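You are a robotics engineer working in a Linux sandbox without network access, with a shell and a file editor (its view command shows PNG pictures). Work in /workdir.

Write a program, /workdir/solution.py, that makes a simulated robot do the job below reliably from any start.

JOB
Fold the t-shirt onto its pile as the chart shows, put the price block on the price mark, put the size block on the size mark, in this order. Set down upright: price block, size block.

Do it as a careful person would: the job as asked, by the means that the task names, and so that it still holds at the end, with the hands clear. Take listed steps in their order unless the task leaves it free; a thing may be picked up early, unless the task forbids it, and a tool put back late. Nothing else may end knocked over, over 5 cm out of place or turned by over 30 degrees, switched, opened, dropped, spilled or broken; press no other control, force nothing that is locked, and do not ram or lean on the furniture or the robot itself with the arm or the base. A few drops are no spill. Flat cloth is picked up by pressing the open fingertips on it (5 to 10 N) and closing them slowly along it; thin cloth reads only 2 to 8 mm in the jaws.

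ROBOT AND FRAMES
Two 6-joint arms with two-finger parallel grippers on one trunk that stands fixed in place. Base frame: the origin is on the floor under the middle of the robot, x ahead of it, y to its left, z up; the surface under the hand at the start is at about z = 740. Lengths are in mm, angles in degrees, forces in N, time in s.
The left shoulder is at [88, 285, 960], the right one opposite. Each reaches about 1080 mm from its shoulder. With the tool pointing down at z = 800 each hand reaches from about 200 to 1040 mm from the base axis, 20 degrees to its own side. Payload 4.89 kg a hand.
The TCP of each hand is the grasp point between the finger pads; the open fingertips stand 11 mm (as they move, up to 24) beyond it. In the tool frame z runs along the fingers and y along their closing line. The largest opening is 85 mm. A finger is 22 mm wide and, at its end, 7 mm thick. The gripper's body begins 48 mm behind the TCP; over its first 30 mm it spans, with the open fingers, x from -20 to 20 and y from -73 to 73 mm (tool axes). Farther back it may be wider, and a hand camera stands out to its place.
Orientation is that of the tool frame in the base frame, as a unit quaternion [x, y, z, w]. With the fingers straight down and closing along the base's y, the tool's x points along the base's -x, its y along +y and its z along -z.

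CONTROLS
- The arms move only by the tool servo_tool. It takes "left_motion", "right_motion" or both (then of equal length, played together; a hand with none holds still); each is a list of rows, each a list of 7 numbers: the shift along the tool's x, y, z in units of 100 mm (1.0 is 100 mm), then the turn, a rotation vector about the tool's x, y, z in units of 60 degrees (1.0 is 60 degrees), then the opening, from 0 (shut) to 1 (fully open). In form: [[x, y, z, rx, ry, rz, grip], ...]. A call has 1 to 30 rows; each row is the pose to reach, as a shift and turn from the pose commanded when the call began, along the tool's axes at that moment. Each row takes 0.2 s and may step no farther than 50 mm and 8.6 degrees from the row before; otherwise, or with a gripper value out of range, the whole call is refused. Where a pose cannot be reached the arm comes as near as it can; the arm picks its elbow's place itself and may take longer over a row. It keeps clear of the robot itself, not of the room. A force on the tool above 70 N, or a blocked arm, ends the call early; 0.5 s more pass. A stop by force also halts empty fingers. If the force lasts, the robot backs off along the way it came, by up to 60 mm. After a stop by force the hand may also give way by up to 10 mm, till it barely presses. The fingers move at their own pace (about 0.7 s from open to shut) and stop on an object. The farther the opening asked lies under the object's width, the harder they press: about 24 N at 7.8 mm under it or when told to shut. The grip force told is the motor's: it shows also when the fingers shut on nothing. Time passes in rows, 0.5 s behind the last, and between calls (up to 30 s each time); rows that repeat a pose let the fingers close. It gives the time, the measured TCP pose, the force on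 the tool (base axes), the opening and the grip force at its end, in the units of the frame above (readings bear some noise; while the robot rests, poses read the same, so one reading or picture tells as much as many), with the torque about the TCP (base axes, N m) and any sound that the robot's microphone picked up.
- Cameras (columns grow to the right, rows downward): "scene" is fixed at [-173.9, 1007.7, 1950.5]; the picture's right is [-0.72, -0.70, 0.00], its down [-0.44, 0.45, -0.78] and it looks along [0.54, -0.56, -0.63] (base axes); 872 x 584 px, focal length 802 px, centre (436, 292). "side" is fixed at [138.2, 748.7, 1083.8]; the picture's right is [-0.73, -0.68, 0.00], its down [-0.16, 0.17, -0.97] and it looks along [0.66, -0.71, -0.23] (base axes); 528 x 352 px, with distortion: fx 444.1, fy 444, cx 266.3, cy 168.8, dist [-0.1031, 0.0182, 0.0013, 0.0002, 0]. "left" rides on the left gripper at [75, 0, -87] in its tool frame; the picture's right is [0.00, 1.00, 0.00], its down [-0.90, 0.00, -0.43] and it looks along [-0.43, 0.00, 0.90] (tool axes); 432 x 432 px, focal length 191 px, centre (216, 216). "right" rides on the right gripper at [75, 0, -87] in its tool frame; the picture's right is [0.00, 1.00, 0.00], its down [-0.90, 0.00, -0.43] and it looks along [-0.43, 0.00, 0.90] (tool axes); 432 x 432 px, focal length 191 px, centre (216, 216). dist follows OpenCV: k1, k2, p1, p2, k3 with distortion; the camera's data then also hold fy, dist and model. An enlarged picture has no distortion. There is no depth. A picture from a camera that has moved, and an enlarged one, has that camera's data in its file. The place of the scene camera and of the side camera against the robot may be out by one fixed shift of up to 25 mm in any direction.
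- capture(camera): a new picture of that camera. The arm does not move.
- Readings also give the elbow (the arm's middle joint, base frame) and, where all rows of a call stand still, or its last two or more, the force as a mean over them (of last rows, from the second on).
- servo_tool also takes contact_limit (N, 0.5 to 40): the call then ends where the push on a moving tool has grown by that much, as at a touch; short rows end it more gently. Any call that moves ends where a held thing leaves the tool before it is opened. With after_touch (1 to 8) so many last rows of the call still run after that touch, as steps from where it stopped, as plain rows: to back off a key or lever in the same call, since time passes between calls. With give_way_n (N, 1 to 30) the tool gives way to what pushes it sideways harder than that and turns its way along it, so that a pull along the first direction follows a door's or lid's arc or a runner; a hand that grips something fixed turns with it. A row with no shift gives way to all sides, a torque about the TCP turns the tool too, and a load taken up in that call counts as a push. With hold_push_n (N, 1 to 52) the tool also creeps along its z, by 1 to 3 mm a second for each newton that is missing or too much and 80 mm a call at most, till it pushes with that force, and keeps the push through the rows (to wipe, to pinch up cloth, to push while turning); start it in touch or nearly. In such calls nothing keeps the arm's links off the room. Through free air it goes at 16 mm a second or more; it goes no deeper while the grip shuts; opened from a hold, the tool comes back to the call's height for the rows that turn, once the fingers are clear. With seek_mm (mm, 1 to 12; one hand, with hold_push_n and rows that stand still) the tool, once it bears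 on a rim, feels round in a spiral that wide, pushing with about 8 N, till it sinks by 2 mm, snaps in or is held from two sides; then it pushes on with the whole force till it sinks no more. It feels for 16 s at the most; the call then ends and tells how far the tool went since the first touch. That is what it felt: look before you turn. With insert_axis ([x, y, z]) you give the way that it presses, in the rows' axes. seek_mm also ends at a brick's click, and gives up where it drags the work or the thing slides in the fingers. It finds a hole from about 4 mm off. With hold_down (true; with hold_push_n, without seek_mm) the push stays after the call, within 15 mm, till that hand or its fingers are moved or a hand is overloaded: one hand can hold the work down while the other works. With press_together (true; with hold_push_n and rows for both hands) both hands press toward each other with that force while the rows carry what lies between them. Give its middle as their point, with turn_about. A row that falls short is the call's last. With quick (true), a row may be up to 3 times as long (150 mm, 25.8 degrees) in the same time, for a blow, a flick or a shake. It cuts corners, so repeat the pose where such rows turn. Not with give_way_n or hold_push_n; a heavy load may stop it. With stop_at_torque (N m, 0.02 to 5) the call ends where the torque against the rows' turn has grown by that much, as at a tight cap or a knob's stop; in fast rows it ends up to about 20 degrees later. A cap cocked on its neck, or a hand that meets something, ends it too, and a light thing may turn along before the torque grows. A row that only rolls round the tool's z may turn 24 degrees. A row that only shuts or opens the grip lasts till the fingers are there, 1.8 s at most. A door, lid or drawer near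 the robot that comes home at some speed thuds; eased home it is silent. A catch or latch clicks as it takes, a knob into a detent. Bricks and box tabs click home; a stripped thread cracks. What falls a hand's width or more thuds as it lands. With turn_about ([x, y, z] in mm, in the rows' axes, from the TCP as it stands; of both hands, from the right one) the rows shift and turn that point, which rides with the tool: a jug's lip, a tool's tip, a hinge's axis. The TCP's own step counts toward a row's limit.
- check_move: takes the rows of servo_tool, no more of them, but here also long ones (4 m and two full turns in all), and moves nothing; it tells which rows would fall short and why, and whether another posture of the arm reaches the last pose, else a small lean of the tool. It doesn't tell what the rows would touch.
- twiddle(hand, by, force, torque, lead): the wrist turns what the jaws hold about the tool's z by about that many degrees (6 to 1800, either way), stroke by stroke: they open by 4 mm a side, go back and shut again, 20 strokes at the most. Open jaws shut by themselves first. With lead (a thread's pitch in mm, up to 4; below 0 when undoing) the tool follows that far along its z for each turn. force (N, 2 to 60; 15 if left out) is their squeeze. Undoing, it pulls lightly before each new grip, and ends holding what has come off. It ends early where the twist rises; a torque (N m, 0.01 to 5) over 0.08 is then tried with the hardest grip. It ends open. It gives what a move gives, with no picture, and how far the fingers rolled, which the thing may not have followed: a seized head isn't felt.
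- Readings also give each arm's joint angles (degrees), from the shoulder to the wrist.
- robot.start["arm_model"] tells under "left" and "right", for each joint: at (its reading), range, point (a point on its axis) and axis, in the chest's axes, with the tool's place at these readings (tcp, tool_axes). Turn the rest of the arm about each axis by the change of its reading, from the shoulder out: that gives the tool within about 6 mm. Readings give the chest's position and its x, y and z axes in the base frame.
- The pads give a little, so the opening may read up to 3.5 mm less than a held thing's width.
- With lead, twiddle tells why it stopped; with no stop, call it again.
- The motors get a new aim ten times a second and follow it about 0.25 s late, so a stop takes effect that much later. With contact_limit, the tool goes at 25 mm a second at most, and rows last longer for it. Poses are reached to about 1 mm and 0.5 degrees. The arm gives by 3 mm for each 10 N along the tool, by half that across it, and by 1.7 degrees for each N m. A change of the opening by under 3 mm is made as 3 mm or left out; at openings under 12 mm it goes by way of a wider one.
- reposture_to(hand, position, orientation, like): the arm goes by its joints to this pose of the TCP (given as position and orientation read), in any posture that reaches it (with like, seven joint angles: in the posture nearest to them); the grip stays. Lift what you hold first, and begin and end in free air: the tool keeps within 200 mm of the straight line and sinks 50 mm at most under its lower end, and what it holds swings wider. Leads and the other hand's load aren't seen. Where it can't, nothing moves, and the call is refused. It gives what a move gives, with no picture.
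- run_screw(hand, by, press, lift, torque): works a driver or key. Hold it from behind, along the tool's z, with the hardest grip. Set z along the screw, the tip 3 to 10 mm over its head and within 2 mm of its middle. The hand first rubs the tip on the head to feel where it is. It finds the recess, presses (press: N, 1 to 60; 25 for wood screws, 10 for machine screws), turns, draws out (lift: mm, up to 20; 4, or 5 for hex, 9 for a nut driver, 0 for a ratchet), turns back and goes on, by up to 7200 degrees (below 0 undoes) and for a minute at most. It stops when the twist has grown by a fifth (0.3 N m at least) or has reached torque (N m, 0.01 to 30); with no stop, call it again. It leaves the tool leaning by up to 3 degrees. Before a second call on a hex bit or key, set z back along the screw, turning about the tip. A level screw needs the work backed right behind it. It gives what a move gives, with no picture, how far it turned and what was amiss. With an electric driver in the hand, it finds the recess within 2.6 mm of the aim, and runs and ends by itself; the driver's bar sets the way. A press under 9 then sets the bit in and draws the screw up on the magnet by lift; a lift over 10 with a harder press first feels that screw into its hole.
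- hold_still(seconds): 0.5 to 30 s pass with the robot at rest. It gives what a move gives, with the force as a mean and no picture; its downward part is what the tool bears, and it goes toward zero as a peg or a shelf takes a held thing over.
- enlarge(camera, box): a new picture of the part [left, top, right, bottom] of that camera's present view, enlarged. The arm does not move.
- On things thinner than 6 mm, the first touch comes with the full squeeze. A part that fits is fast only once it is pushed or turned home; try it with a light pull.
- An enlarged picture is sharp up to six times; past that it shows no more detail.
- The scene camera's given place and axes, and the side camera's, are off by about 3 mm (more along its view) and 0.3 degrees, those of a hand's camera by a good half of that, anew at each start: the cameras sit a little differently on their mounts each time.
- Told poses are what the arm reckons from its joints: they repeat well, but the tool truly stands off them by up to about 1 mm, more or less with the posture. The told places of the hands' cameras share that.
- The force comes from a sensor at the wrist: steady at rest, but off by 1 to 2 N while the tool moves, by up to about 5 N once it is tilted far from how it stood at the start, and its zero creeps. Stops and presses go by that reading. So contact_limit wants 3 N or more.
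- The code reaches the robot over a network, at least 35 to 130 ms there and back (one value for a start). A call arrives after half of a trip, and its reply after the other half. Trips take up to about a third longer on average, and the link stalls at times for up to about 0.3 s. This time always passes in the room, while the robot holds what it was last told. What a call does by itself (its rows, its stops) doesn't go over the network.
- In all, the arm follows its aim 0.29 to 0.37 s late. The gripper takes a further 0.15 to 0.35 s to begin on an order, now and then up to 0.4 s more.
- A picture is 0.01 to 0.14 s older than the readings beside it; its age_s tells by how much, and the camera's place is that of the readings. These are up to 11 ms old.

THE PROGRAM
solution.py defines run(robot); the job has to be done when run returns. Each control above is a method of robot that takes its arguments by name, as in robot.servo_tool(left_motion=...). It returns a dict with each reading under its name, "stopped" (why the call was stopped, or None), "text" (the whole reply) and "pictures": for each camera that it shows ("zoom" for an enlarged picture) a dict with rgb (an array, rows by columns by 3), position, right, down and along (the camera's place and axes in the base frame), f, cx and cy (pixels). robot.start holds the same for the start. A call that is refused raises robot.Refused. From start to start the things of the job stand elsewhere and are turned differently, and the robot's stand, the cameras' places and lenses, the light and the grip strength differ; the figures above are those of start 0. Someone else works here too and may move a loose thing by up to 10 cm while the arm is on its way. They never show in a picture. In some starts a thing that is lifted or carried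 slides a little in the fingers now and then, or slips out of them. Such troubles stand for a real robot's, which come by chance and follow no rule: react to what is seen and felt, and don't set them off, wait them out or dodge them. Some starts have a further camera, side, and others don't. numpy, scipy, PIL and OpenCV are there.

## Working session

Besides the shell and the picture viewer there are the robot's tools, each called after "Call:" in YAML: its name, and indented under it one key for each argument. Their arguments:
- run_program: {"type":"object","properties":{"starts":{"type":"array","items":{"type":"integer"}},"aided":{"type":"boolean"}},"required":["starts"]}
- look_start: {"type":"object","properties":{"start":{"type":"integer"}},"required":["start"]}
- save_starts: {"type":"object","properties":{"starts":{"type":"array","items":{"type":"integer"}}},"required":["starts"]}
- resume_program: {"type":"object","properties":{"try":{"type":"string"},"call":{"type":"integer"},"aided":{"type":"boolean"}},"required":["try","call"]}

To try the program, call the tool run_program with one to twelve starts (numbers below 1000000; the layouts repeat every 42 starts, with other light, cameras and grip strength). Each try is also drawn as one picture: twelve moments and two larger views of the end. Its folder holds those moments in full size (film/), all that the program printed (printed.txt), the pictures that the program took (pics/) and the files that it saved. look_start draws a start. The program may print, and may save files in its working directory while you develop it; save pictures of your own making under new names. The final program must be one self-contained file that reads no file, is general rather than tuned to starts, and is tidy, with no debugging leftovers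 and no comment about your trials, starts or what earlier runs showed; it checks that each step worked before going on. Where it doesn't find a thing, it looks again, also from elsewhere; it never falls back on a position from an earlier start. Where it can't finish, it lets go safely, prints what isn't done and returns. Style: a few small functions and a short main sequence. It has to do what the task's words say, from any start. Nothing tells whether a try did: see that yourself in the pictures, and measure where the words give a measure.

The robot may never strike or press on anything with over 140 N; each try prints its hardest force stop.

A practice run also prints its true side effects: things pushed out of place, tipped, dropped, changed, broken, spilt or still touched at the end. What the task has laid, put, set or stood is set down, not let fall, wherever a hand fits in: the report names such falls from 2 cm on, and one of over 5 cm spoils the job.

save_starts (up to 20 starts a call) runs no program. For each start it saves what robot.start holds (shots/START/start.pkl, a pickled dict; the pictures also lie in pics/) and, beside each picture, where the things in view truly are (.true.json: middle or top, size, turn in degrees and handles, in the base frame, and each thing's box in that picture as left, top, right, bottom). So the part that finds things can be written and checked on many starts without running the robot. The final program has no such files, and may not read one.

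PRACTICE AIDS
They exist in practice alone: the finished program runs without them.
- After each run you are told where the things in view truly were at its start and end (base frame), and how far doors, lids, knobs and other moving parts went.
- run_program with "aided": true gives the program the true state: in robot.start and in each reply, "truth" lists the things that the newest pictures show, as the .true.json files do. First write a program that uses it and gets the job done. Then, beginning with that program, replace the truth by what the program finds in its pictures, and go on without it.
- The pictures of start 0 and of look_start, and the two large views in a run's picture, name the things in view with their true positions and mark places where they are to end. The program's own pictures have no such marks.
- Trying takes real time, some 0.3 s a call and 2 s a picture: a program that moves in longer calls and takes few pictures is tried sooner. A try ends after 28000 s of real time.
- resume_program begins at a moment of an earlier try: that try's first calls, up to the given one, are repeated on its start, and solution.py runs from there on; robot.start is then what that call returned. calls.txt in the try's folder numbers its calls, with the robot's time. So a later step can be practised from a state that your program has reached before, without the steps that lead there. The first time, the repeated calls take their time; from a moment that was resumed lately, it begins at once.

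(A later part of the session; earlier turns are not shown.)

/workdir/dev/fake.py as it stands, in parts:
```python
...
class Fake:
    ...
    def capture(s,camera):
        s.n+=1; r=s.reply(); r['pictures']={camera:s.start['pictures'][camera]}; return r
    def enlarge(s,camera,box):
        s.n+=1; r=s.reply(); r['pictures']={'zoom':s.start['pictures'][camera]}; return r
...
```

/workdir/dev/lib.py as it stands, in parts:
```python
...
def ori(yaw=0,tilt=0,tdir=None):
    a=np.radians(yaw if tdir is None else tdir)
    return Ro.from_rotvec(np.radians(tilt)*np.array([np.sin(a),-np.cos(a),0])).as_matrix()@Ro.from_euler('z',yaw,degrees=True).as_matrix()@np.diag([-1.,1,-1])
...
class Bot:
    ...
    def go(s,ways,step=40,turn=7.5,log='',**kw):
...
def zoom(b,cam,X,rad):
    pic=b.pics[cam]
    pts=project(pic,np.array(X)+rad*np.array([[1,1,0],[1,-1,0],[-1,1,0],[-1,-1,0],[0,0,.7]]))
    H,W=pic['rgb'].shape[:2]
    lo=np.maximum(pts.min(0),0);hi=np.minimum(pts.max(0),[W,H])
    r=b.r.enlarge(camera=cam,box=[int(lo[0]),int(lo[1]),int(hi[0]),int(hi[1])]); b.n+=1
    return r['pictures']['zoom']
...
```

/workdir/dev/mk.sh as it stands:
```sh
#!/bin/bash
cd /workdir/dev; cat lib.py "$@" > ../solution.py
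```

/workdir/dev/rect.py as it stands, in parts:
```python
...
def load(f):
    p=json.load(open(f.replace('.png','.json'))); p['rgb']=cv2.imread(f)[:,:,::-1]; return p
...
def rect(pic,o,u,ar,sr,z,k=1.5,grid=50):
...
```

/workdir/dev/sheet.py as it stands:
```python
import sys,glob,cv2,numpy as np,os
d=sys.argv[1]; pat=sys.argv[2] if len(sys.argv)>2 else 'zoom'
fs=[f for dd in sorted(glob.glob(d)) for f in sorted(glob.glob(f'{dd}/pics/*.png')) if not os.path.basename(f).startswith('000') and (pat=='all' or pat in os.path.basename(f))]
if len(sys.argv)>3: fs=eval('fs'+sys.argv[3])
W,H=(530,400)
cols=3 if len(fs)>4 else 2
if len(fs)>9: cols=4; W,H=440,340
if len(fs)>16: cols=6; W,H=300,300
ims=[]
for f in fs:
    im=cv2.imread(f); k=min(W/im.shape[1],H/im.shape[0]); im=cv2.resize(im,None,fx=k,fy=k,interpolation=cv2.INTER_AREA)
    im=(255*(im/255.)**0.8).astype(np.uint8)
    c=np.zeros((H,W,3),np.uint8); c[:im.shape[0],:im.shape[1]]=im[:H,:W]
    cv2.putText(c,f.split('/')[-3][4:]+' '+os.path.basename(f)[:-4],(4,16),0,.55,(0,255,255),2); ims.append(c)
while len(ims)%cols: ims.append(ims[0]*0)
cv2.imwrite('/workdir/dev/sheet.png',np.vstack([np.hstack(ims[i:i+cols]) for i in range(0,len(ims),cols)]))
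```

View /workdir/dev/t.png

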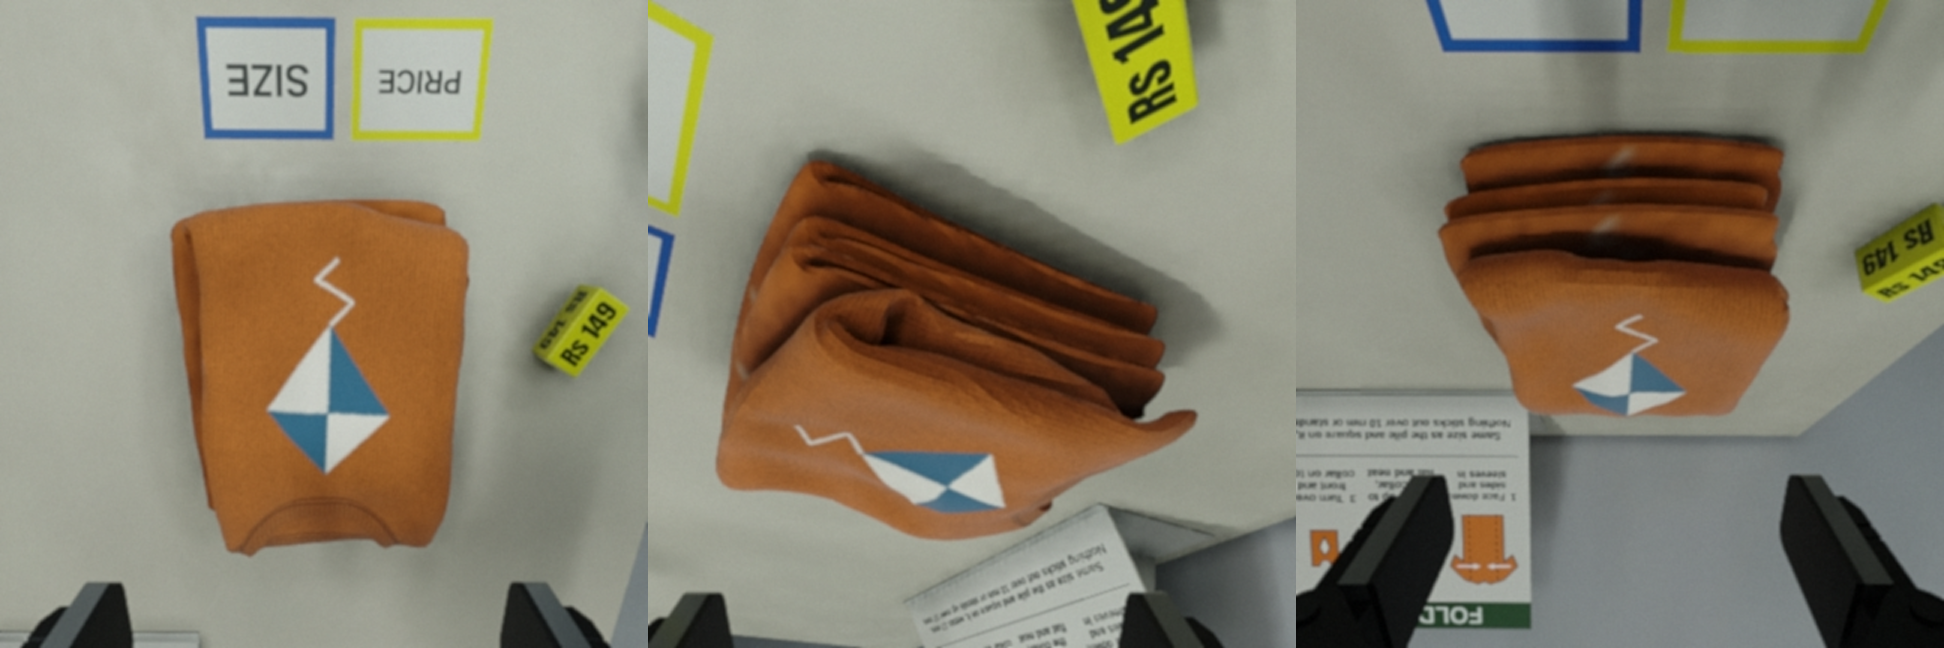

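View /workdir/runs/014_start3/film.png

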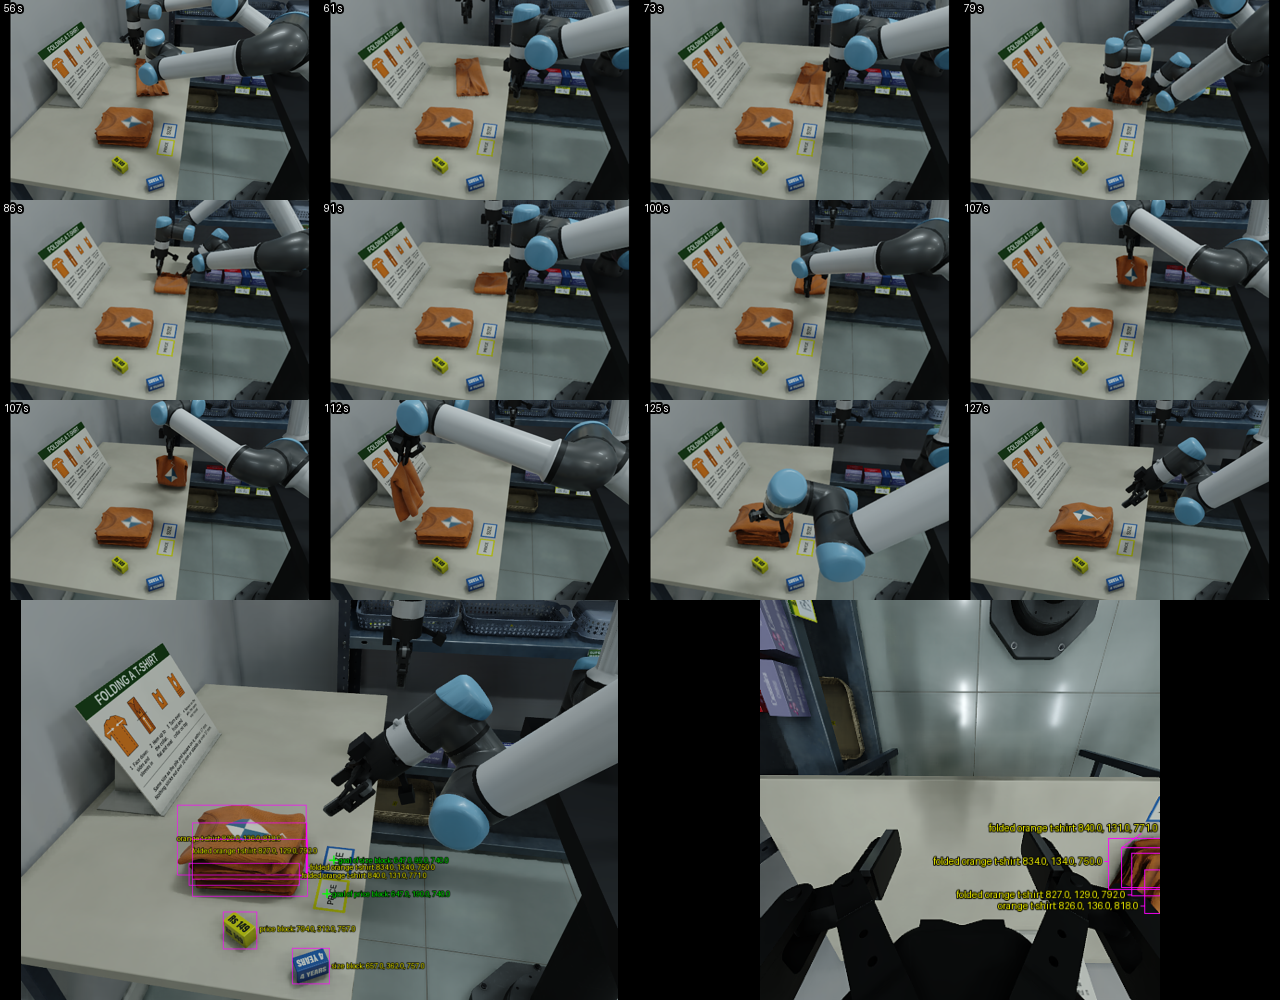

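```bash
cd /workdir; python - <<'EOF'
import sys; sys.path.insert(0,'dev')
from rect import *
ims=[]
for run,o in(('012_start3',(769,-131)),('012_start12',(779,-126))):
    ims.append(np.hstack([rect(load(f'runs/{run}/pics/022_zoom.png'),(589,-388),(1,0),(220,460),(-120,120),750,k=2.2,grid=0),
      rect(load(f'runs/{run}/pics/031_zoom.png'),o,(.259,-.966),(220,460),(-120,120),750,k=2.2,grid=0),
      cv2.resize(cv2.imread(f'runs/{run}/pics/017_zoom.png'),(528,528))]))
cv2.imwrite('dev/t.png',np.vstack(ims))
EOF
```

```text
(no output)
```

View /workdir/dev/t.png

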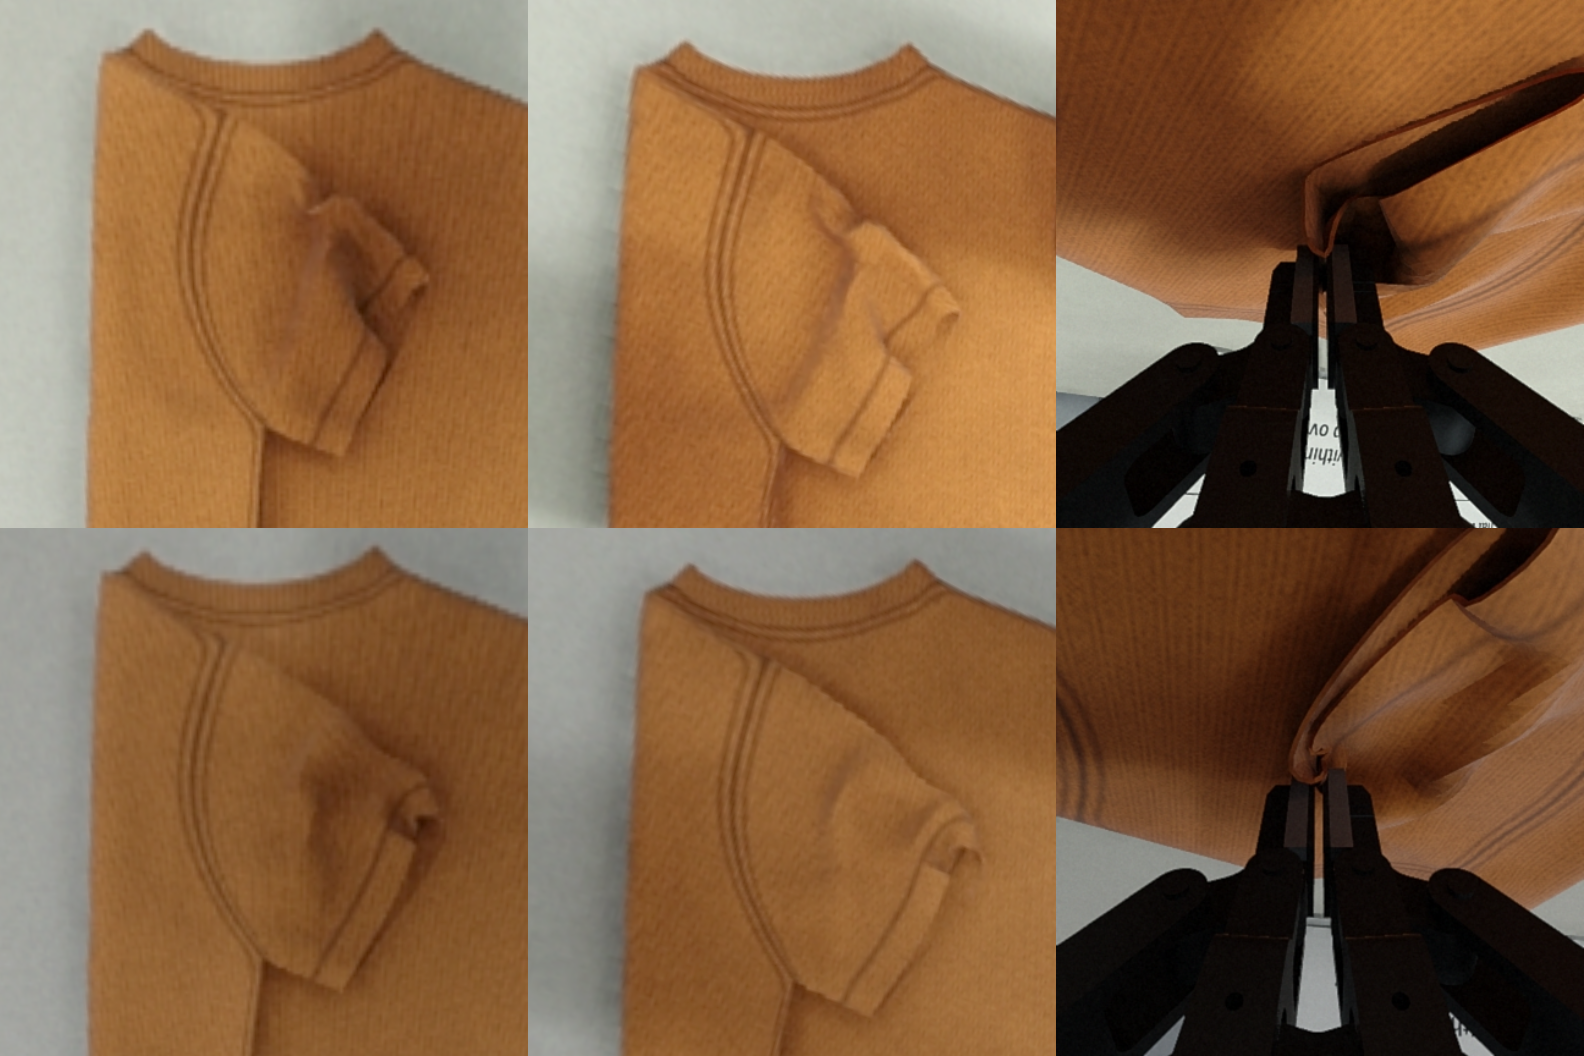

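```bash
cd /workdir; cat > dev/layouts.py <<'EOF'
import json,glob
def things(s):
    T={}
    for f in glob.glob(f'/workdir/shots/{s}/pics/*.true.json'):
        for t in json.load(open(f))['things']: T[(t['name'],tuple(t.get('centre',t.get('top'))))]=t
    return list(T.values())
if __name__=='__main__':
  for s in range(13,26):
    T=things(s); g=lambda n:[t for t in T if t['name']==n]
    sh=g('orange t-shirt')[0]; p=max(g('folded orange t-shirt') or [{'centre':[0,0,0],'yaw':0}],key=lambda t:t['centre'][2])
    print(s,'shirt',sh['centre'][:2],'pile',p['centre'],p['yaw']+90,'marks',[t['top'][:2] for t in g('price mark')],[(t['centre'][:2],t['yaw']) for t in g('price block')+g('size block')])
EOF
python dev/layouts.py
cat > dev/e12.py <<'EOF'
def run(robot):
    b=Bot(robot); b.pics={}
    R=ori(0,0)
    b.go({'left':[((770,220,1090),R,85)],'right':[((830,-300,1090),R,85)]},step=48)
    for h in('left','right'): robot.capture(camera=h)
    robot.enlarge(camera='left',box=[66,20,366,320])
    robot.enlarge(camera='right',box=[46,0,386,340])
    t=max((t for t in robot.capture(camera='left')['truth'] if t['name'].startswith('folded')),key=lambda t:t['centre'][2])
    X=np.array(t['centre']); R=ori(0,-10)
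    b.go({'left':[(X+[0,0,330]-R@[75,0,-87],R,85)],'right':[((700,-400,1050),ori(0),85)]},step=48)
    b.pics['left']=robot.capture(camera='left')['pictures']['left']
    zoom(b,'left',X,150)
EOF
dev/mk.sh vis.py e12.py
```

```text
13 shirt [846.0, -416.0] pile [0, 0, 0] 90 marks [[647.0, 90.0]] [([787.0, 254.0], 83.0), ([718.0, 253.0], -154.0)]
14 shirt [819.0, -201.0] pile [773.0, 166.0, 792.0] -6.0 marks [[647.0, 240.0]] [([757.0, 364.0], 46.0), ([890.0, 334.0], 10.0)]
15 shirt [889.0, -279.0] pile [837.0, 165.0, 792.0] 15.0 marks [[697.0, 240.0]] [([724.0, 400.0], 2.0), ([914.0, 409.0], 70.0)]
16 shirt [899.0, -292.0] pile [0, 0, 0] 90 marks [[697.0, 190.0]] [([931.0, 351.0], -35.0), ([777.0, 350.0], 58.0)]
17 shirt [850.0, -286.0] pile [766.0, 144.0, 792.0] 22.0 marks [[647.0, 190.0]] [([642.0, 363.0], 136.0), ([828.0, 333.0], 49.0)]
18 shirt [849.0, -340.0] pile [768.0, 84.0, 792.0] 1.0 marks [[647.0, 140.0]] [([823.0, 260.0], 152.0), ([693.0, 284.0], -163.0)]
19 shirt [900.0, -289.0] pile [805.0, 109.0, 792.0] 0.0 marks [[697.0, 190.0]] [([778.0, 309.0], 155.0), ([945.0, 307.0], 119.0)]
20 shirt [844.0, -319.0] pile [811.0, 144.0, 792.0] 2.0 marks [[647.0, 190.0]] [([713.0, 297.0], -11.0), ([789.0, 307.0], 150.0)]
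21 shirt [867.0, -327.0] pile [763.0, 127.0, 792.0] -14.0 marks [[647.0, 190.0]] [([823.0, 294.0], -172.0), ([727.0, 322.0], 132.0)]
22 shirt [850.0, -316.0] pile [802.0, 150.0, 792.0] 12.0 marks [[647.0, 190.0]] [([648.0, 353.0], -33.0), ([807.0, 363.0], -143.0)]
23 shirt [845.0, -290.0] pile [833.0, 136.0, 792.0] 15.0 marks [[647.0, 190.0]] [([650.0, 290.0], 154.0), ([756.0, 345.0], -91.0)]
24 shirt [846.0, -288.0] pile [852.0, 165.0, 792.0] 5.0 marks [[647.0, 190.0]] [([645.0, 279.0], -133.0), ([840.0, 340.0], -61.0)]
25 shirt [837.0, -364.0] pile [796.0, 1.0, 792.0] 3.0 marks [[647.0, 90.0]] [([643.0, 263.0], -48.0), ([732.0, 178.0], 91.0)]
```

Call:
run_program:
  starts: [2,4,5,10,11,13,17,19,21,25]
  aided: true

```text
start 2: the program ran to its end; ended at 4 s after 9 calls; force stops 0; side effects: none; picture: runs/015_start2/film.png
truly, at the start (base frame, mm): orange t-shirt middle [867.0, -300.0, 742.0], its own corners (two of the hem, then the upper outer ends) [[634.0, -465.0, 742.0], [637.0, -132.0, 742.0], [984.0, -49.0, 743.0], [980.0, -554.0, 743.0]], the middle of its top edge [1070.0, -302.0, 742.0], 100% lying open; price block middle [702.0, 196.0, 757.0], turned -77.0 degrees; price mark top [647.0, 140.0, 740.0], turned -90.0 degrees; size block middle [765.0, 307.0, 757.0], turned 42.0 degrees; size mark top [647.0, 45.0, 740.0], turned -90.0 degrees; folded orange t-shirt middle [878.0, 70.0, 792.0], turned -89.0 degrees; folded orange t-shirt middle [891.0, 70.0, 771.0], turned -88.0 degrees; folded orange t-shirt middle [882.0, 73.0, 750.0], turned -91.0 degrees
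truly, at the end (base frame, mm): orange t-shirt middle [867.0, -300.0, 742.0], its own corners (two of the hem, then the upper outer ends) [[634.0, -465.0, 742.0], [637.0, -132.0, 742.0], [984.0, -49.0, 743.0], [980.0, -554.0, 743.0]], the middle of its top edge [1070.0, -302.0, 742.0], 100% lying open; price block middle [702.0, 196.0, 757.0], turned -77.0 degrees; price mark top [647.0, 140.0, 740.0], turned -90.0 degrees; size block middle [765.0, 307.0, 757.0], turned 42.0 degrees; size mark top [647.0, 45.0, 740.0], turned -90.0 degrees; folded orange t-shirt middle [878.0, 70.0, 792.0], turned -89.0 degrees; folded orange t-shirt middle [891.0, 70.0, 771.0], turned -88.0 degrees; folded orange t-shirt middle [882.0, 73.0, 750.0], turned -91.0 degrees

start 4: the program ran to its end; ended at 4 s after 9 calls; force stops 0; side effects: none; picture: runs/015_start4/film.png
truly, at the start (base frame, mm): orange t-shirt middle [897.0, -301.0, 742.0], its own corners (two of the hem, then the upper outer ends) [[667.0, -471.0, 742.0], [663.0, -138.0, 742.0], [1009.0, -48.0, 743.0], [1014.0, -552.0, 742.0]], the middle of its top edge [1100.0, -299.0, 742.0], 100% lying open; price block middle [694.0, 253.0, 757.0], turned 39.0 degrees; price mark top [697.0, 190.0, 740.0], turned -90.0 degrees; size block middle [800.0, 339.0, 757.0], turned -26.0 degrees; size mark top [697.0, 95.0, 740.0], turned -90.0 degrees; folded orange t-shirt middle [880.0, 131.0, 792.0], turned -86.0 degrees; folded orange t-shirt middle [892.0, 134.0, 771.0], turned -85.0 degrees; folded orange t-shirt middle [886.0, 137.0, 750.0], turned -88.0 degrees
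truly, at the end (base frame, mm): orange t-shirt middle [897.0, -301.0, 742.0], its own corners (two of the hem, then the upper outer ends) [[667.0, -471.0, 742.0], [663.0, -138.0, 742.0], [1009.0, -48.0, 743.0], [1014.0, -552.0, 742.0]], the middle of its top edge [1100.0, -299.0, 742.0], 100% lying open; price block middle [694.0, 253.0, 757.0], turned 39.0 degrees; price mark top [697.0, 190.0, 740.0], turned -90.0 degrees; size block middle [800.0, 339.0, 757.0], turned -26.0 degrees; size mark top [697.0, 95.0, 740.0], turned -90.0 degrees; folded orange t-shirt middle [880.0, 131.0, 792.0], turned -86.0 degrees; folded orange t-shirt middle [892.0, 134.0, 771.0], turned -85.0 degrees; folded orange t-shirt middle [886.0, 137.0, 750.0], turned -88.0 degrees

start 5: the program ran to its end; ended at 5 s after 9 calls; force stops 0; side effects: none; picture: runs/015_start5/film.png
truly, at the start (base frame, mm): orange t-shirt middle [856.0, -284.0, 742.0], its own corners (two of the hem, then the upper outer ends) [[629.0, -457.0, 742.0], [620.0, -124.0, 742.0], [964.0, -29.0, 742.0], [977.0, -533.0, 743.0]], the middle of its top edge [1059.0, -279.0, 742.0], 100% lying open; price block middle [878.0, 340.0, 757.0], turned 94.0 degrees; price mark top [647.0, 190.0, 740.0], turned -90.0 degrees; size block middle [618.0, 264.0, 757.0], turned -87.0 degrees; size mark top [647.0, 95.0, 740.0], turned -90.0 degrees; folded orange t-shirt middle [806.0, 144.0, 792.0], turned -109.0 degrees; folded orange t-shirt middle [814.0, 137.0, 771.0], turned -108.0 degrees
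truly, at the end (base frame, mm): orange t-shirt middle [856.0, -284.0, 742.0], its own corners (two of the hem, then the upper outer ends) [[629.0, -457.0, 742.0], [620.0, -124.0, 742.0], [964.0, -29.0, 742.0], [977.0, -533.0, 743.0]], the middle of its top edge [1059.0, -279.0, 742.0], 100% lying open; price block middle [878.0, 340.0, 757.0], turned 94.0 degrees; price mark top [647.0, 190.0, 740.0], turned -90.0 degrees; size block middle [618.0, 264.0, 757.0], turned -87.0 degrees; size mark top [647.0, 95.0, 740.0], turned -90.0 degrees; folded orange t-shirt middle [806.0, 144.0, 792.0], turned -109.0 degrees; folded orange t-shirt middle [814.0, 137.0, 771.0], turned -108.0 degrees; folded orange t-shirt middle [809.0, 146.0, 750.0], turned -110.0 degrees

start 10: the program ran to its end; ended at 5 s after 9 calls; force stops 0; side effects: none; picture: runs/015_start10/film.png
truly, at the start (base frame, mm): orange t-shirt middle [841.0, -305.0, 742.0], its own corners (two of the hem, then the upper outer ends) [[622.0, -488.0, 742.0], [598.0, -156.0, 742.0], [937.0, -45.0, 743.0], [974.0, -548.0, 743.0]], the middle of its top edge [1043.0, -290.0, 742.0], 100% lying open; price block middle [643.0, 336.0, 757.0], turned 76.0 degrees; price mark top [647.0, 190.0, 740.0], turned -90.0 degrees; size block middle [837.0, 351.0, 757.0], turned 108.0 degrees; size mark top [647.0, 95.0, 740.0], turned -90.0 degrees; folded orange t-shirt middle [761.0, 161.0, 792.0], turned -93.0 degrees; folded orange t-shirt middle [772.0, 157.0, 771.0], turned -92.0 degrees; folded orange t-shirt middle [765.0, 160.0, 750.0], turned -95.0 degrees
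truly, at the end (base frame, mm): orange t-shirt middle [841.0, -305.0, 742.0], its own corners (two of the hem, then the upper outer ends) [[622.0, -488.0, 742.0], [598.0, -156.0, 742.0], [937.0, -45.0, 743.0], [974.0, -548.0, 743.0]], the middle of its top edge [1043.0, -290.0, 742.0], 100% lying open; price block middle [643.0, 336.0, 757.0], turned 76.0 degrees; price mark top [647.0, 190.0, 740.0], turned -90.0 degrees; size block middle [837.0, 351.0, 757.0], turned 108.0 degrees; size mark top [647.0, 95.0, 740.0], turned -90.0 degrees; folded orange t-shirt middle [761.0, 161.0, 792.0], turned -93.0 degrees; folded orange t-shirt middle [772.0, 157.0, 771.0], turned -92.0 degrees; folded orange t-shirt middle [765.0, 160.0, 750.0], turned -95.0 degrees

start 11: the program ran to its end; ended at 5 s after 9 calls; force stops 0; side effects: none; picture: runs/015_start11/film.png
truly, at the start (base frame, mm): orange t-shirt middle [892.0, -188.0, 742.0], its own corners (two of the hem, then the upper outer ends) [[650.0, -338.0, 742.0], [672.0, -6.0, 742.0], [1024.0, 56.0, 743.0], [989.0, -447.0, 743.0]], the middle of its top edge [1094.0, -202.0, 742.0], 100% lying open; price block middle [897.0, 373.0, 757.0], turned -3.0 degrees; price mark top [697.0, 290.0, 740.0], turned -90.0 degrees; size block middle [724.0, 364.0, 757.0], turned 131.0 degrees; size mark top [697.0, 195.0, 740.0], turned -90.0 degrees; folded orange t-shirt middle [807.0, 197.0, 792.0], turned -83.0 degrees; folded orange t-shirt middle [819.0, 202.0, 771.0], turned -82.0 degrees
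truly, at the end (base frame, mm): orange t-shirt middle [892.0, -188.0, 742.0], its own corners (two of the hem, then the upper outer ends) [[650.0, -338.0, 742.0], [672.0, -6.0, 742.0], [1024.0, 56.0, 743.0], [989.0, -447.0, 743.0]], the middle of its top edge [1094.0, -202.0, 742.0], 100% lying open; price block middle [897.0, 373.0, 757.0], turned -3.0 degrees; price mark top [697.0, 290.0, 740.0], turned -90.0 degrees; size block middle [724.0, 364.0, 757.0], turned 131.0 degrees; size mark top [697.0, 195.0, 740.0], turned -90.0 degrees; folded orange t-shirt middle [807.0, 197.0, 792.0], turned -83.0 degrees; folded orange t-shirt middle [819.0, 202.0, 771.0], turned -82.0 degrees; folded orange t-shirt middle [813.0, 205.0, 750.0], turned -84.0 degrees

start 13: the program ran to its end; ended at 5 s after 9 calls; force stops 0; side effects: none; picture: runs/015_start13/film.png
truly, at the start (base frame, mm): orange t-shirt middle [846.0, -416.0, 742.0], its own corners (two of the hem, then the upper outer ends) [[606.0, -570.0, 742.0], [624.0, -238.0, 742.0], [974.0, -170.0, 743.0], [948.0, -674.0, 743.0]], the middle of its top edge [1049.0, -427.0, 742.0], 100% lying open; price block middle [787.0, 254.0, 757.0], turned 83.0 degrees; price mark top [647.0, 90.0, 740.0], turned -90.0 degrees; size block middle [718.0, 253.0, 757.0], turned -154.0 degrees; size mark top [647.0, -5.0, 740.0], turned -90.0 degrees
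truly, at the end (base frame, mm): orange t-shirt middle [846.0, -416.0, 742.0], its own corners (two of the hem, then the upper outer ends) [[606.0, -570.0, 742.0], [624.0, -238.0, 742.0], [974.0, -170.0, 743.0], [948.0, -674.0, 743.0]], the middle of its top edge [1049.0, -427.0, 742.0], 100% lying open; price block middle [787.0, 254.0, 757.0], turned 83.0 degrees; price mark top [647.0, 90.0, 740.0], turned -90.0 degrees; size block middle [718.0, 253.0, 757.0], turned -154.0 degrees; size mark top [647.0, -5.0, 740.0], turned -90.0 degrees; folded orange t-shirt middle [856.0, 73.0, 792.0], turned -113.0 degrees; folded orange t-shirt middle [863.0, 68.0, 771.0], turned -111.0 degrees; folded orange t-shirt middle [859.0, 77.0, 750.0], turned -114.0 degrees

start 17: the program ran to its end; ended at 4 s after 9 calls; force stops 0; side effects: none; picture: runs/015_start17/film.png
truly, at the start (base frame, mm): orange t-shirt middle [850.0, -286.0, 742.0], its own corners (two of the hem, then the upper outer ends) [[619.0, -454.0, 742.0], [618.0, -121.0, 742.0], [964.0, -34.0, 743.0], [966.0, -538.0, 743.0]], the middle of its top edge [1053.0, -286.0, 742.0], 100% lying open; price block middle [642.0, 363.0, 757.0], turned 136.0 degrees; price mark top [647.0, 190.0, 740.0], turned -90.0 degrees; size block middle [828.0, 333.0, 757.0], turned 49.0 degrees; size mark top [647.0, 95.0, 740.0], turned -90.0 degrees; folded orange t-shirt middle [766.0, 144.0, 792.0], turned -68.0 degrees; folded orange t-shirt middle [777.0, 143.0, 771.0], turned -67.0 degrees; folded orange t-shirt middle [769.0, 147.0, 750.0], turned -69.0 degrees
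truly, at the end (base frame, mm): orange t-shirt middle [850.0, -286.0, 742.0], its own corners (two of the hem, then the upper outer ends) [[619.0, -454.0, 742.0], [618.0, -121.0, 742.0], [964.0, -34.0, 743.0], [966.0, -538.0, 743.0]], the middle of its top edge [1053.0, -286.0, 742.0], 100% lying open; price block middle [642.0, 363.0, 757.0], turned 136.0 degrees; price mark top [647.0, 190.0, 740.0], turned -90.0 degrees; size block middle [828.0, 333.0, 757.0], turned 49.0 degrees; size mark top [647.0, 95.0, 740.0], turned -90.0 degrees; folded orange t-shirt middle [766.0, 144.0, 792.0], turned -68.0 degrees; folded orange t-shirt middle [777.0, 143.0, 771.0], turned -67.0 degrees; folded orange t-shirt middle [769.0, 147.0, 750.0], turned -69.0 degrees

start 19: the program ran to its end; ended at 5 s after 9 calls; force stops 0; side effects: none; picture: runs/015_start19/film.png
truly, at the start (base frame, mm): orange t-shirt middle [900.0, -289.0, 742.0], its own corners (two of the hem, then the upper outer ends) [[660.0, -442.0, 742.0], [678.0, -110.0, 742.0], [1028.0, -43.0, 743.0], [1001.0, -547.0, 743.0]], the middle of its top edge [1102.0, -300.0, 742.0], 100% lying open; price block middle [778.0, 309.0, 757.0], turned 155.0 degrees; price mark top [697.0, 190.0, 740.0], turned -90.0 degrees; size block middle [945.0, 307.0, 757.0], turned 119.0 degrees; size mark top [697.0, 95.0, 740.0], turned -90.0 degrees; folded orange t-shirt middle [805.0, 109.0, 792.0], turned -90.0 degrees; folded orange t-shirt middle [818.0, 108.0, 771.0], turned -89.0 degrees
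truly, at the end (base frame, mm): orange t-shirt middle [900.0, -289.0, 742.0], its own corners (two of the hem, then the upper outer ends) [[660.0, -442.0, 742.0], [678.0, -110.0, 742.0], [1028.0, -43.0, 743.0], [1001.0, -547.0, 743.0]], the middle of its top edge [1102.0, -300.0, 742.0], 100% lying open; price block middle [778.0, 309.0, 757.0], turned 155.0 degrees; price mark top [697.0, 190.0, 740.0], turned -90.0 degrees; size block middle [945.0, 307.0, 757.0], turned 119.0 degrees; size mark top [697.0, 95.0, 740.0], turned -90.0 degrees; folded orange t-shirt middle [805.0, 109.0, 792.0], turned -90.0 degrees; folded orange t-shirt middle [818.0, 108.0, 771.0], turned -89.0 degrees; folded orange t-shirt middle [809.0, 112.0, 750.0], turned -91.0 degrees

start 21: the program ran to its end; ended at 6 s after 9 calls; force stops 0; side effects: none; picture: runs/015_start21/film.png
truly, at the start (base frame, mm): orange t-shirt middle [867.0, -327.0, 742.0], its own corners (two of the hem, then the upper outer ends) [[635.0, -494.0, 742.0], [635.0, -161.0, 742.0], [982.0, -75.0, 743.0], [982.0, -580.0, 743.0]], the middle of its top edge [1070.0, -327.0, 742.0], 100% lying open; price block middle [823.0, 294.0, 757.0], turned -172.0 degrees; price mark top [647.0, 190.0, 740.0], turned -90.0 degrees; size block middle [727.0, 322.0, 757.0], turned 132.0 degrees; size mark top [647.0, 95.0, 740.0], turned -90.0 degrees; folded orange t-shirt middle [763.0, 127.0, 792.0], turned -104.0 degrees
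truly, at the end (base frame, mm): orange t-shirt middle [867.0, -327.0, 742.0], its own corners (two of the hem, then the upper outer ends) [[635.0, -494.0, 742.0], [635.0, -161.0, 742.0], [982.0, -75.0, 743.0], [982.0, -580.0, 743.0]], the middle of its top edge [1070.0, -327.0, 742.0], 100% lying open; price block middle [823.0, 294.0, 757.0], turned -172.0 degrees; price mark top [647.0, 190.0, 740.0], turned -90.0 degrees; size block middle [727.0, 322.0, 757.0], turned 132.0 degrees; size mark top [647.0, 95.0, 740.0], turned -90.0 degrees; folded orange t-shirt middle [763.0, 127.0, 792.0], turned -104.0 degrees; folded orange t-shirt middle [772.0, 117.0, 771.0], turned -103.0 degrees; folded orange t-shirt middle [767.0, 126.0, 750.0], turned -106.0 degrees

start 25: the program ran to its end; ended at 4 s after 9 calls; force stops 0; side effects: none; picture: runs/015_start25/film.png
truly, at the start (base frame, mm): orange t-shirt middle [837.0, -364.0, 742.0], its own corners (two of the hem, then the upper outer ends) [[618.0, -547.0, 742.0], [594.0, -215.0, 742.0], [933.0, -104.0, 743.0], [970.0, -607.0, 743.0]], the middle of its top edge [1039.0, -349.0, 742.0], 100% lying open; price block middle [643.0, 263.0, 757.0], turned -48.0 degrees; price mark top [647.0, 90.0, 740.0], turned -90.0 degrees; size block middle [732.0, 178.0, 757.0], turned 91.0 degrees; size mark top [647.0, -5.0, 740.0], turned -90.0 degrees; folded orange t-shirt middle [796.0, 1.0, 792.0], turned -87.0 degrees; folded orange t-shirt middle [809.0, 3.0, 771.0], turned -86.0 degrees; folded orange t-shirt middle [802.0, 6.0, 750.0], turned -88.0 degrees
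truly, at the end (base frame, mm): orange t-shirt middle [837.0, -364.0, 742.0], its own corners (two of the hem, then the upper outer ends) [[618.0, -547.0, 742.0], [594.0, -215.0, 742.0], [933.0, -104.0, 743.0], [970.0, -607.0, 743.0]], the middle of its top edge [1039.0, -349.0, 742.0], 100% lying open; price block middle [643.0, 263.0, 757.0], turned -48.0 degrees; price mark top [647.0, 90.0, 740.0], turned -90.0 degrees; size block middle [732.0, 178.0, 757.0], turned 91.0 degrees; size mark top [647.0, -5.0, 740.0], turned -90.0 degrees; folded orange t-shirt middle [796.0, 1.0, 792.0], turned -87.0 degrees; folded orange t-shirt middle [809.0, 3.0, 771.0], turned -86.0 degrees; folded orange t-shirt middle [802.0, 6.0, 750.0], turned -88.0 degrees
```

```bash
cd /workdir; ls runs/015_start2/pics | tr '\n' ' '; python dev/sheet.py 'runs/015*' zoom
```

```text
000_left.json 000_left.png 000_right.json 000_right.png 000_scene.json 000_scene.png 000_side.json 000_side.png 002_left.json 002_left.png 003_right.json 003_right.png 004_zoom.json 004_zoom.png 005_zoom.json 005_zoom.png 006_left.json 006_left.png 008_left.json 008_left.png 009_zoom.json 009_zoom.png 
```

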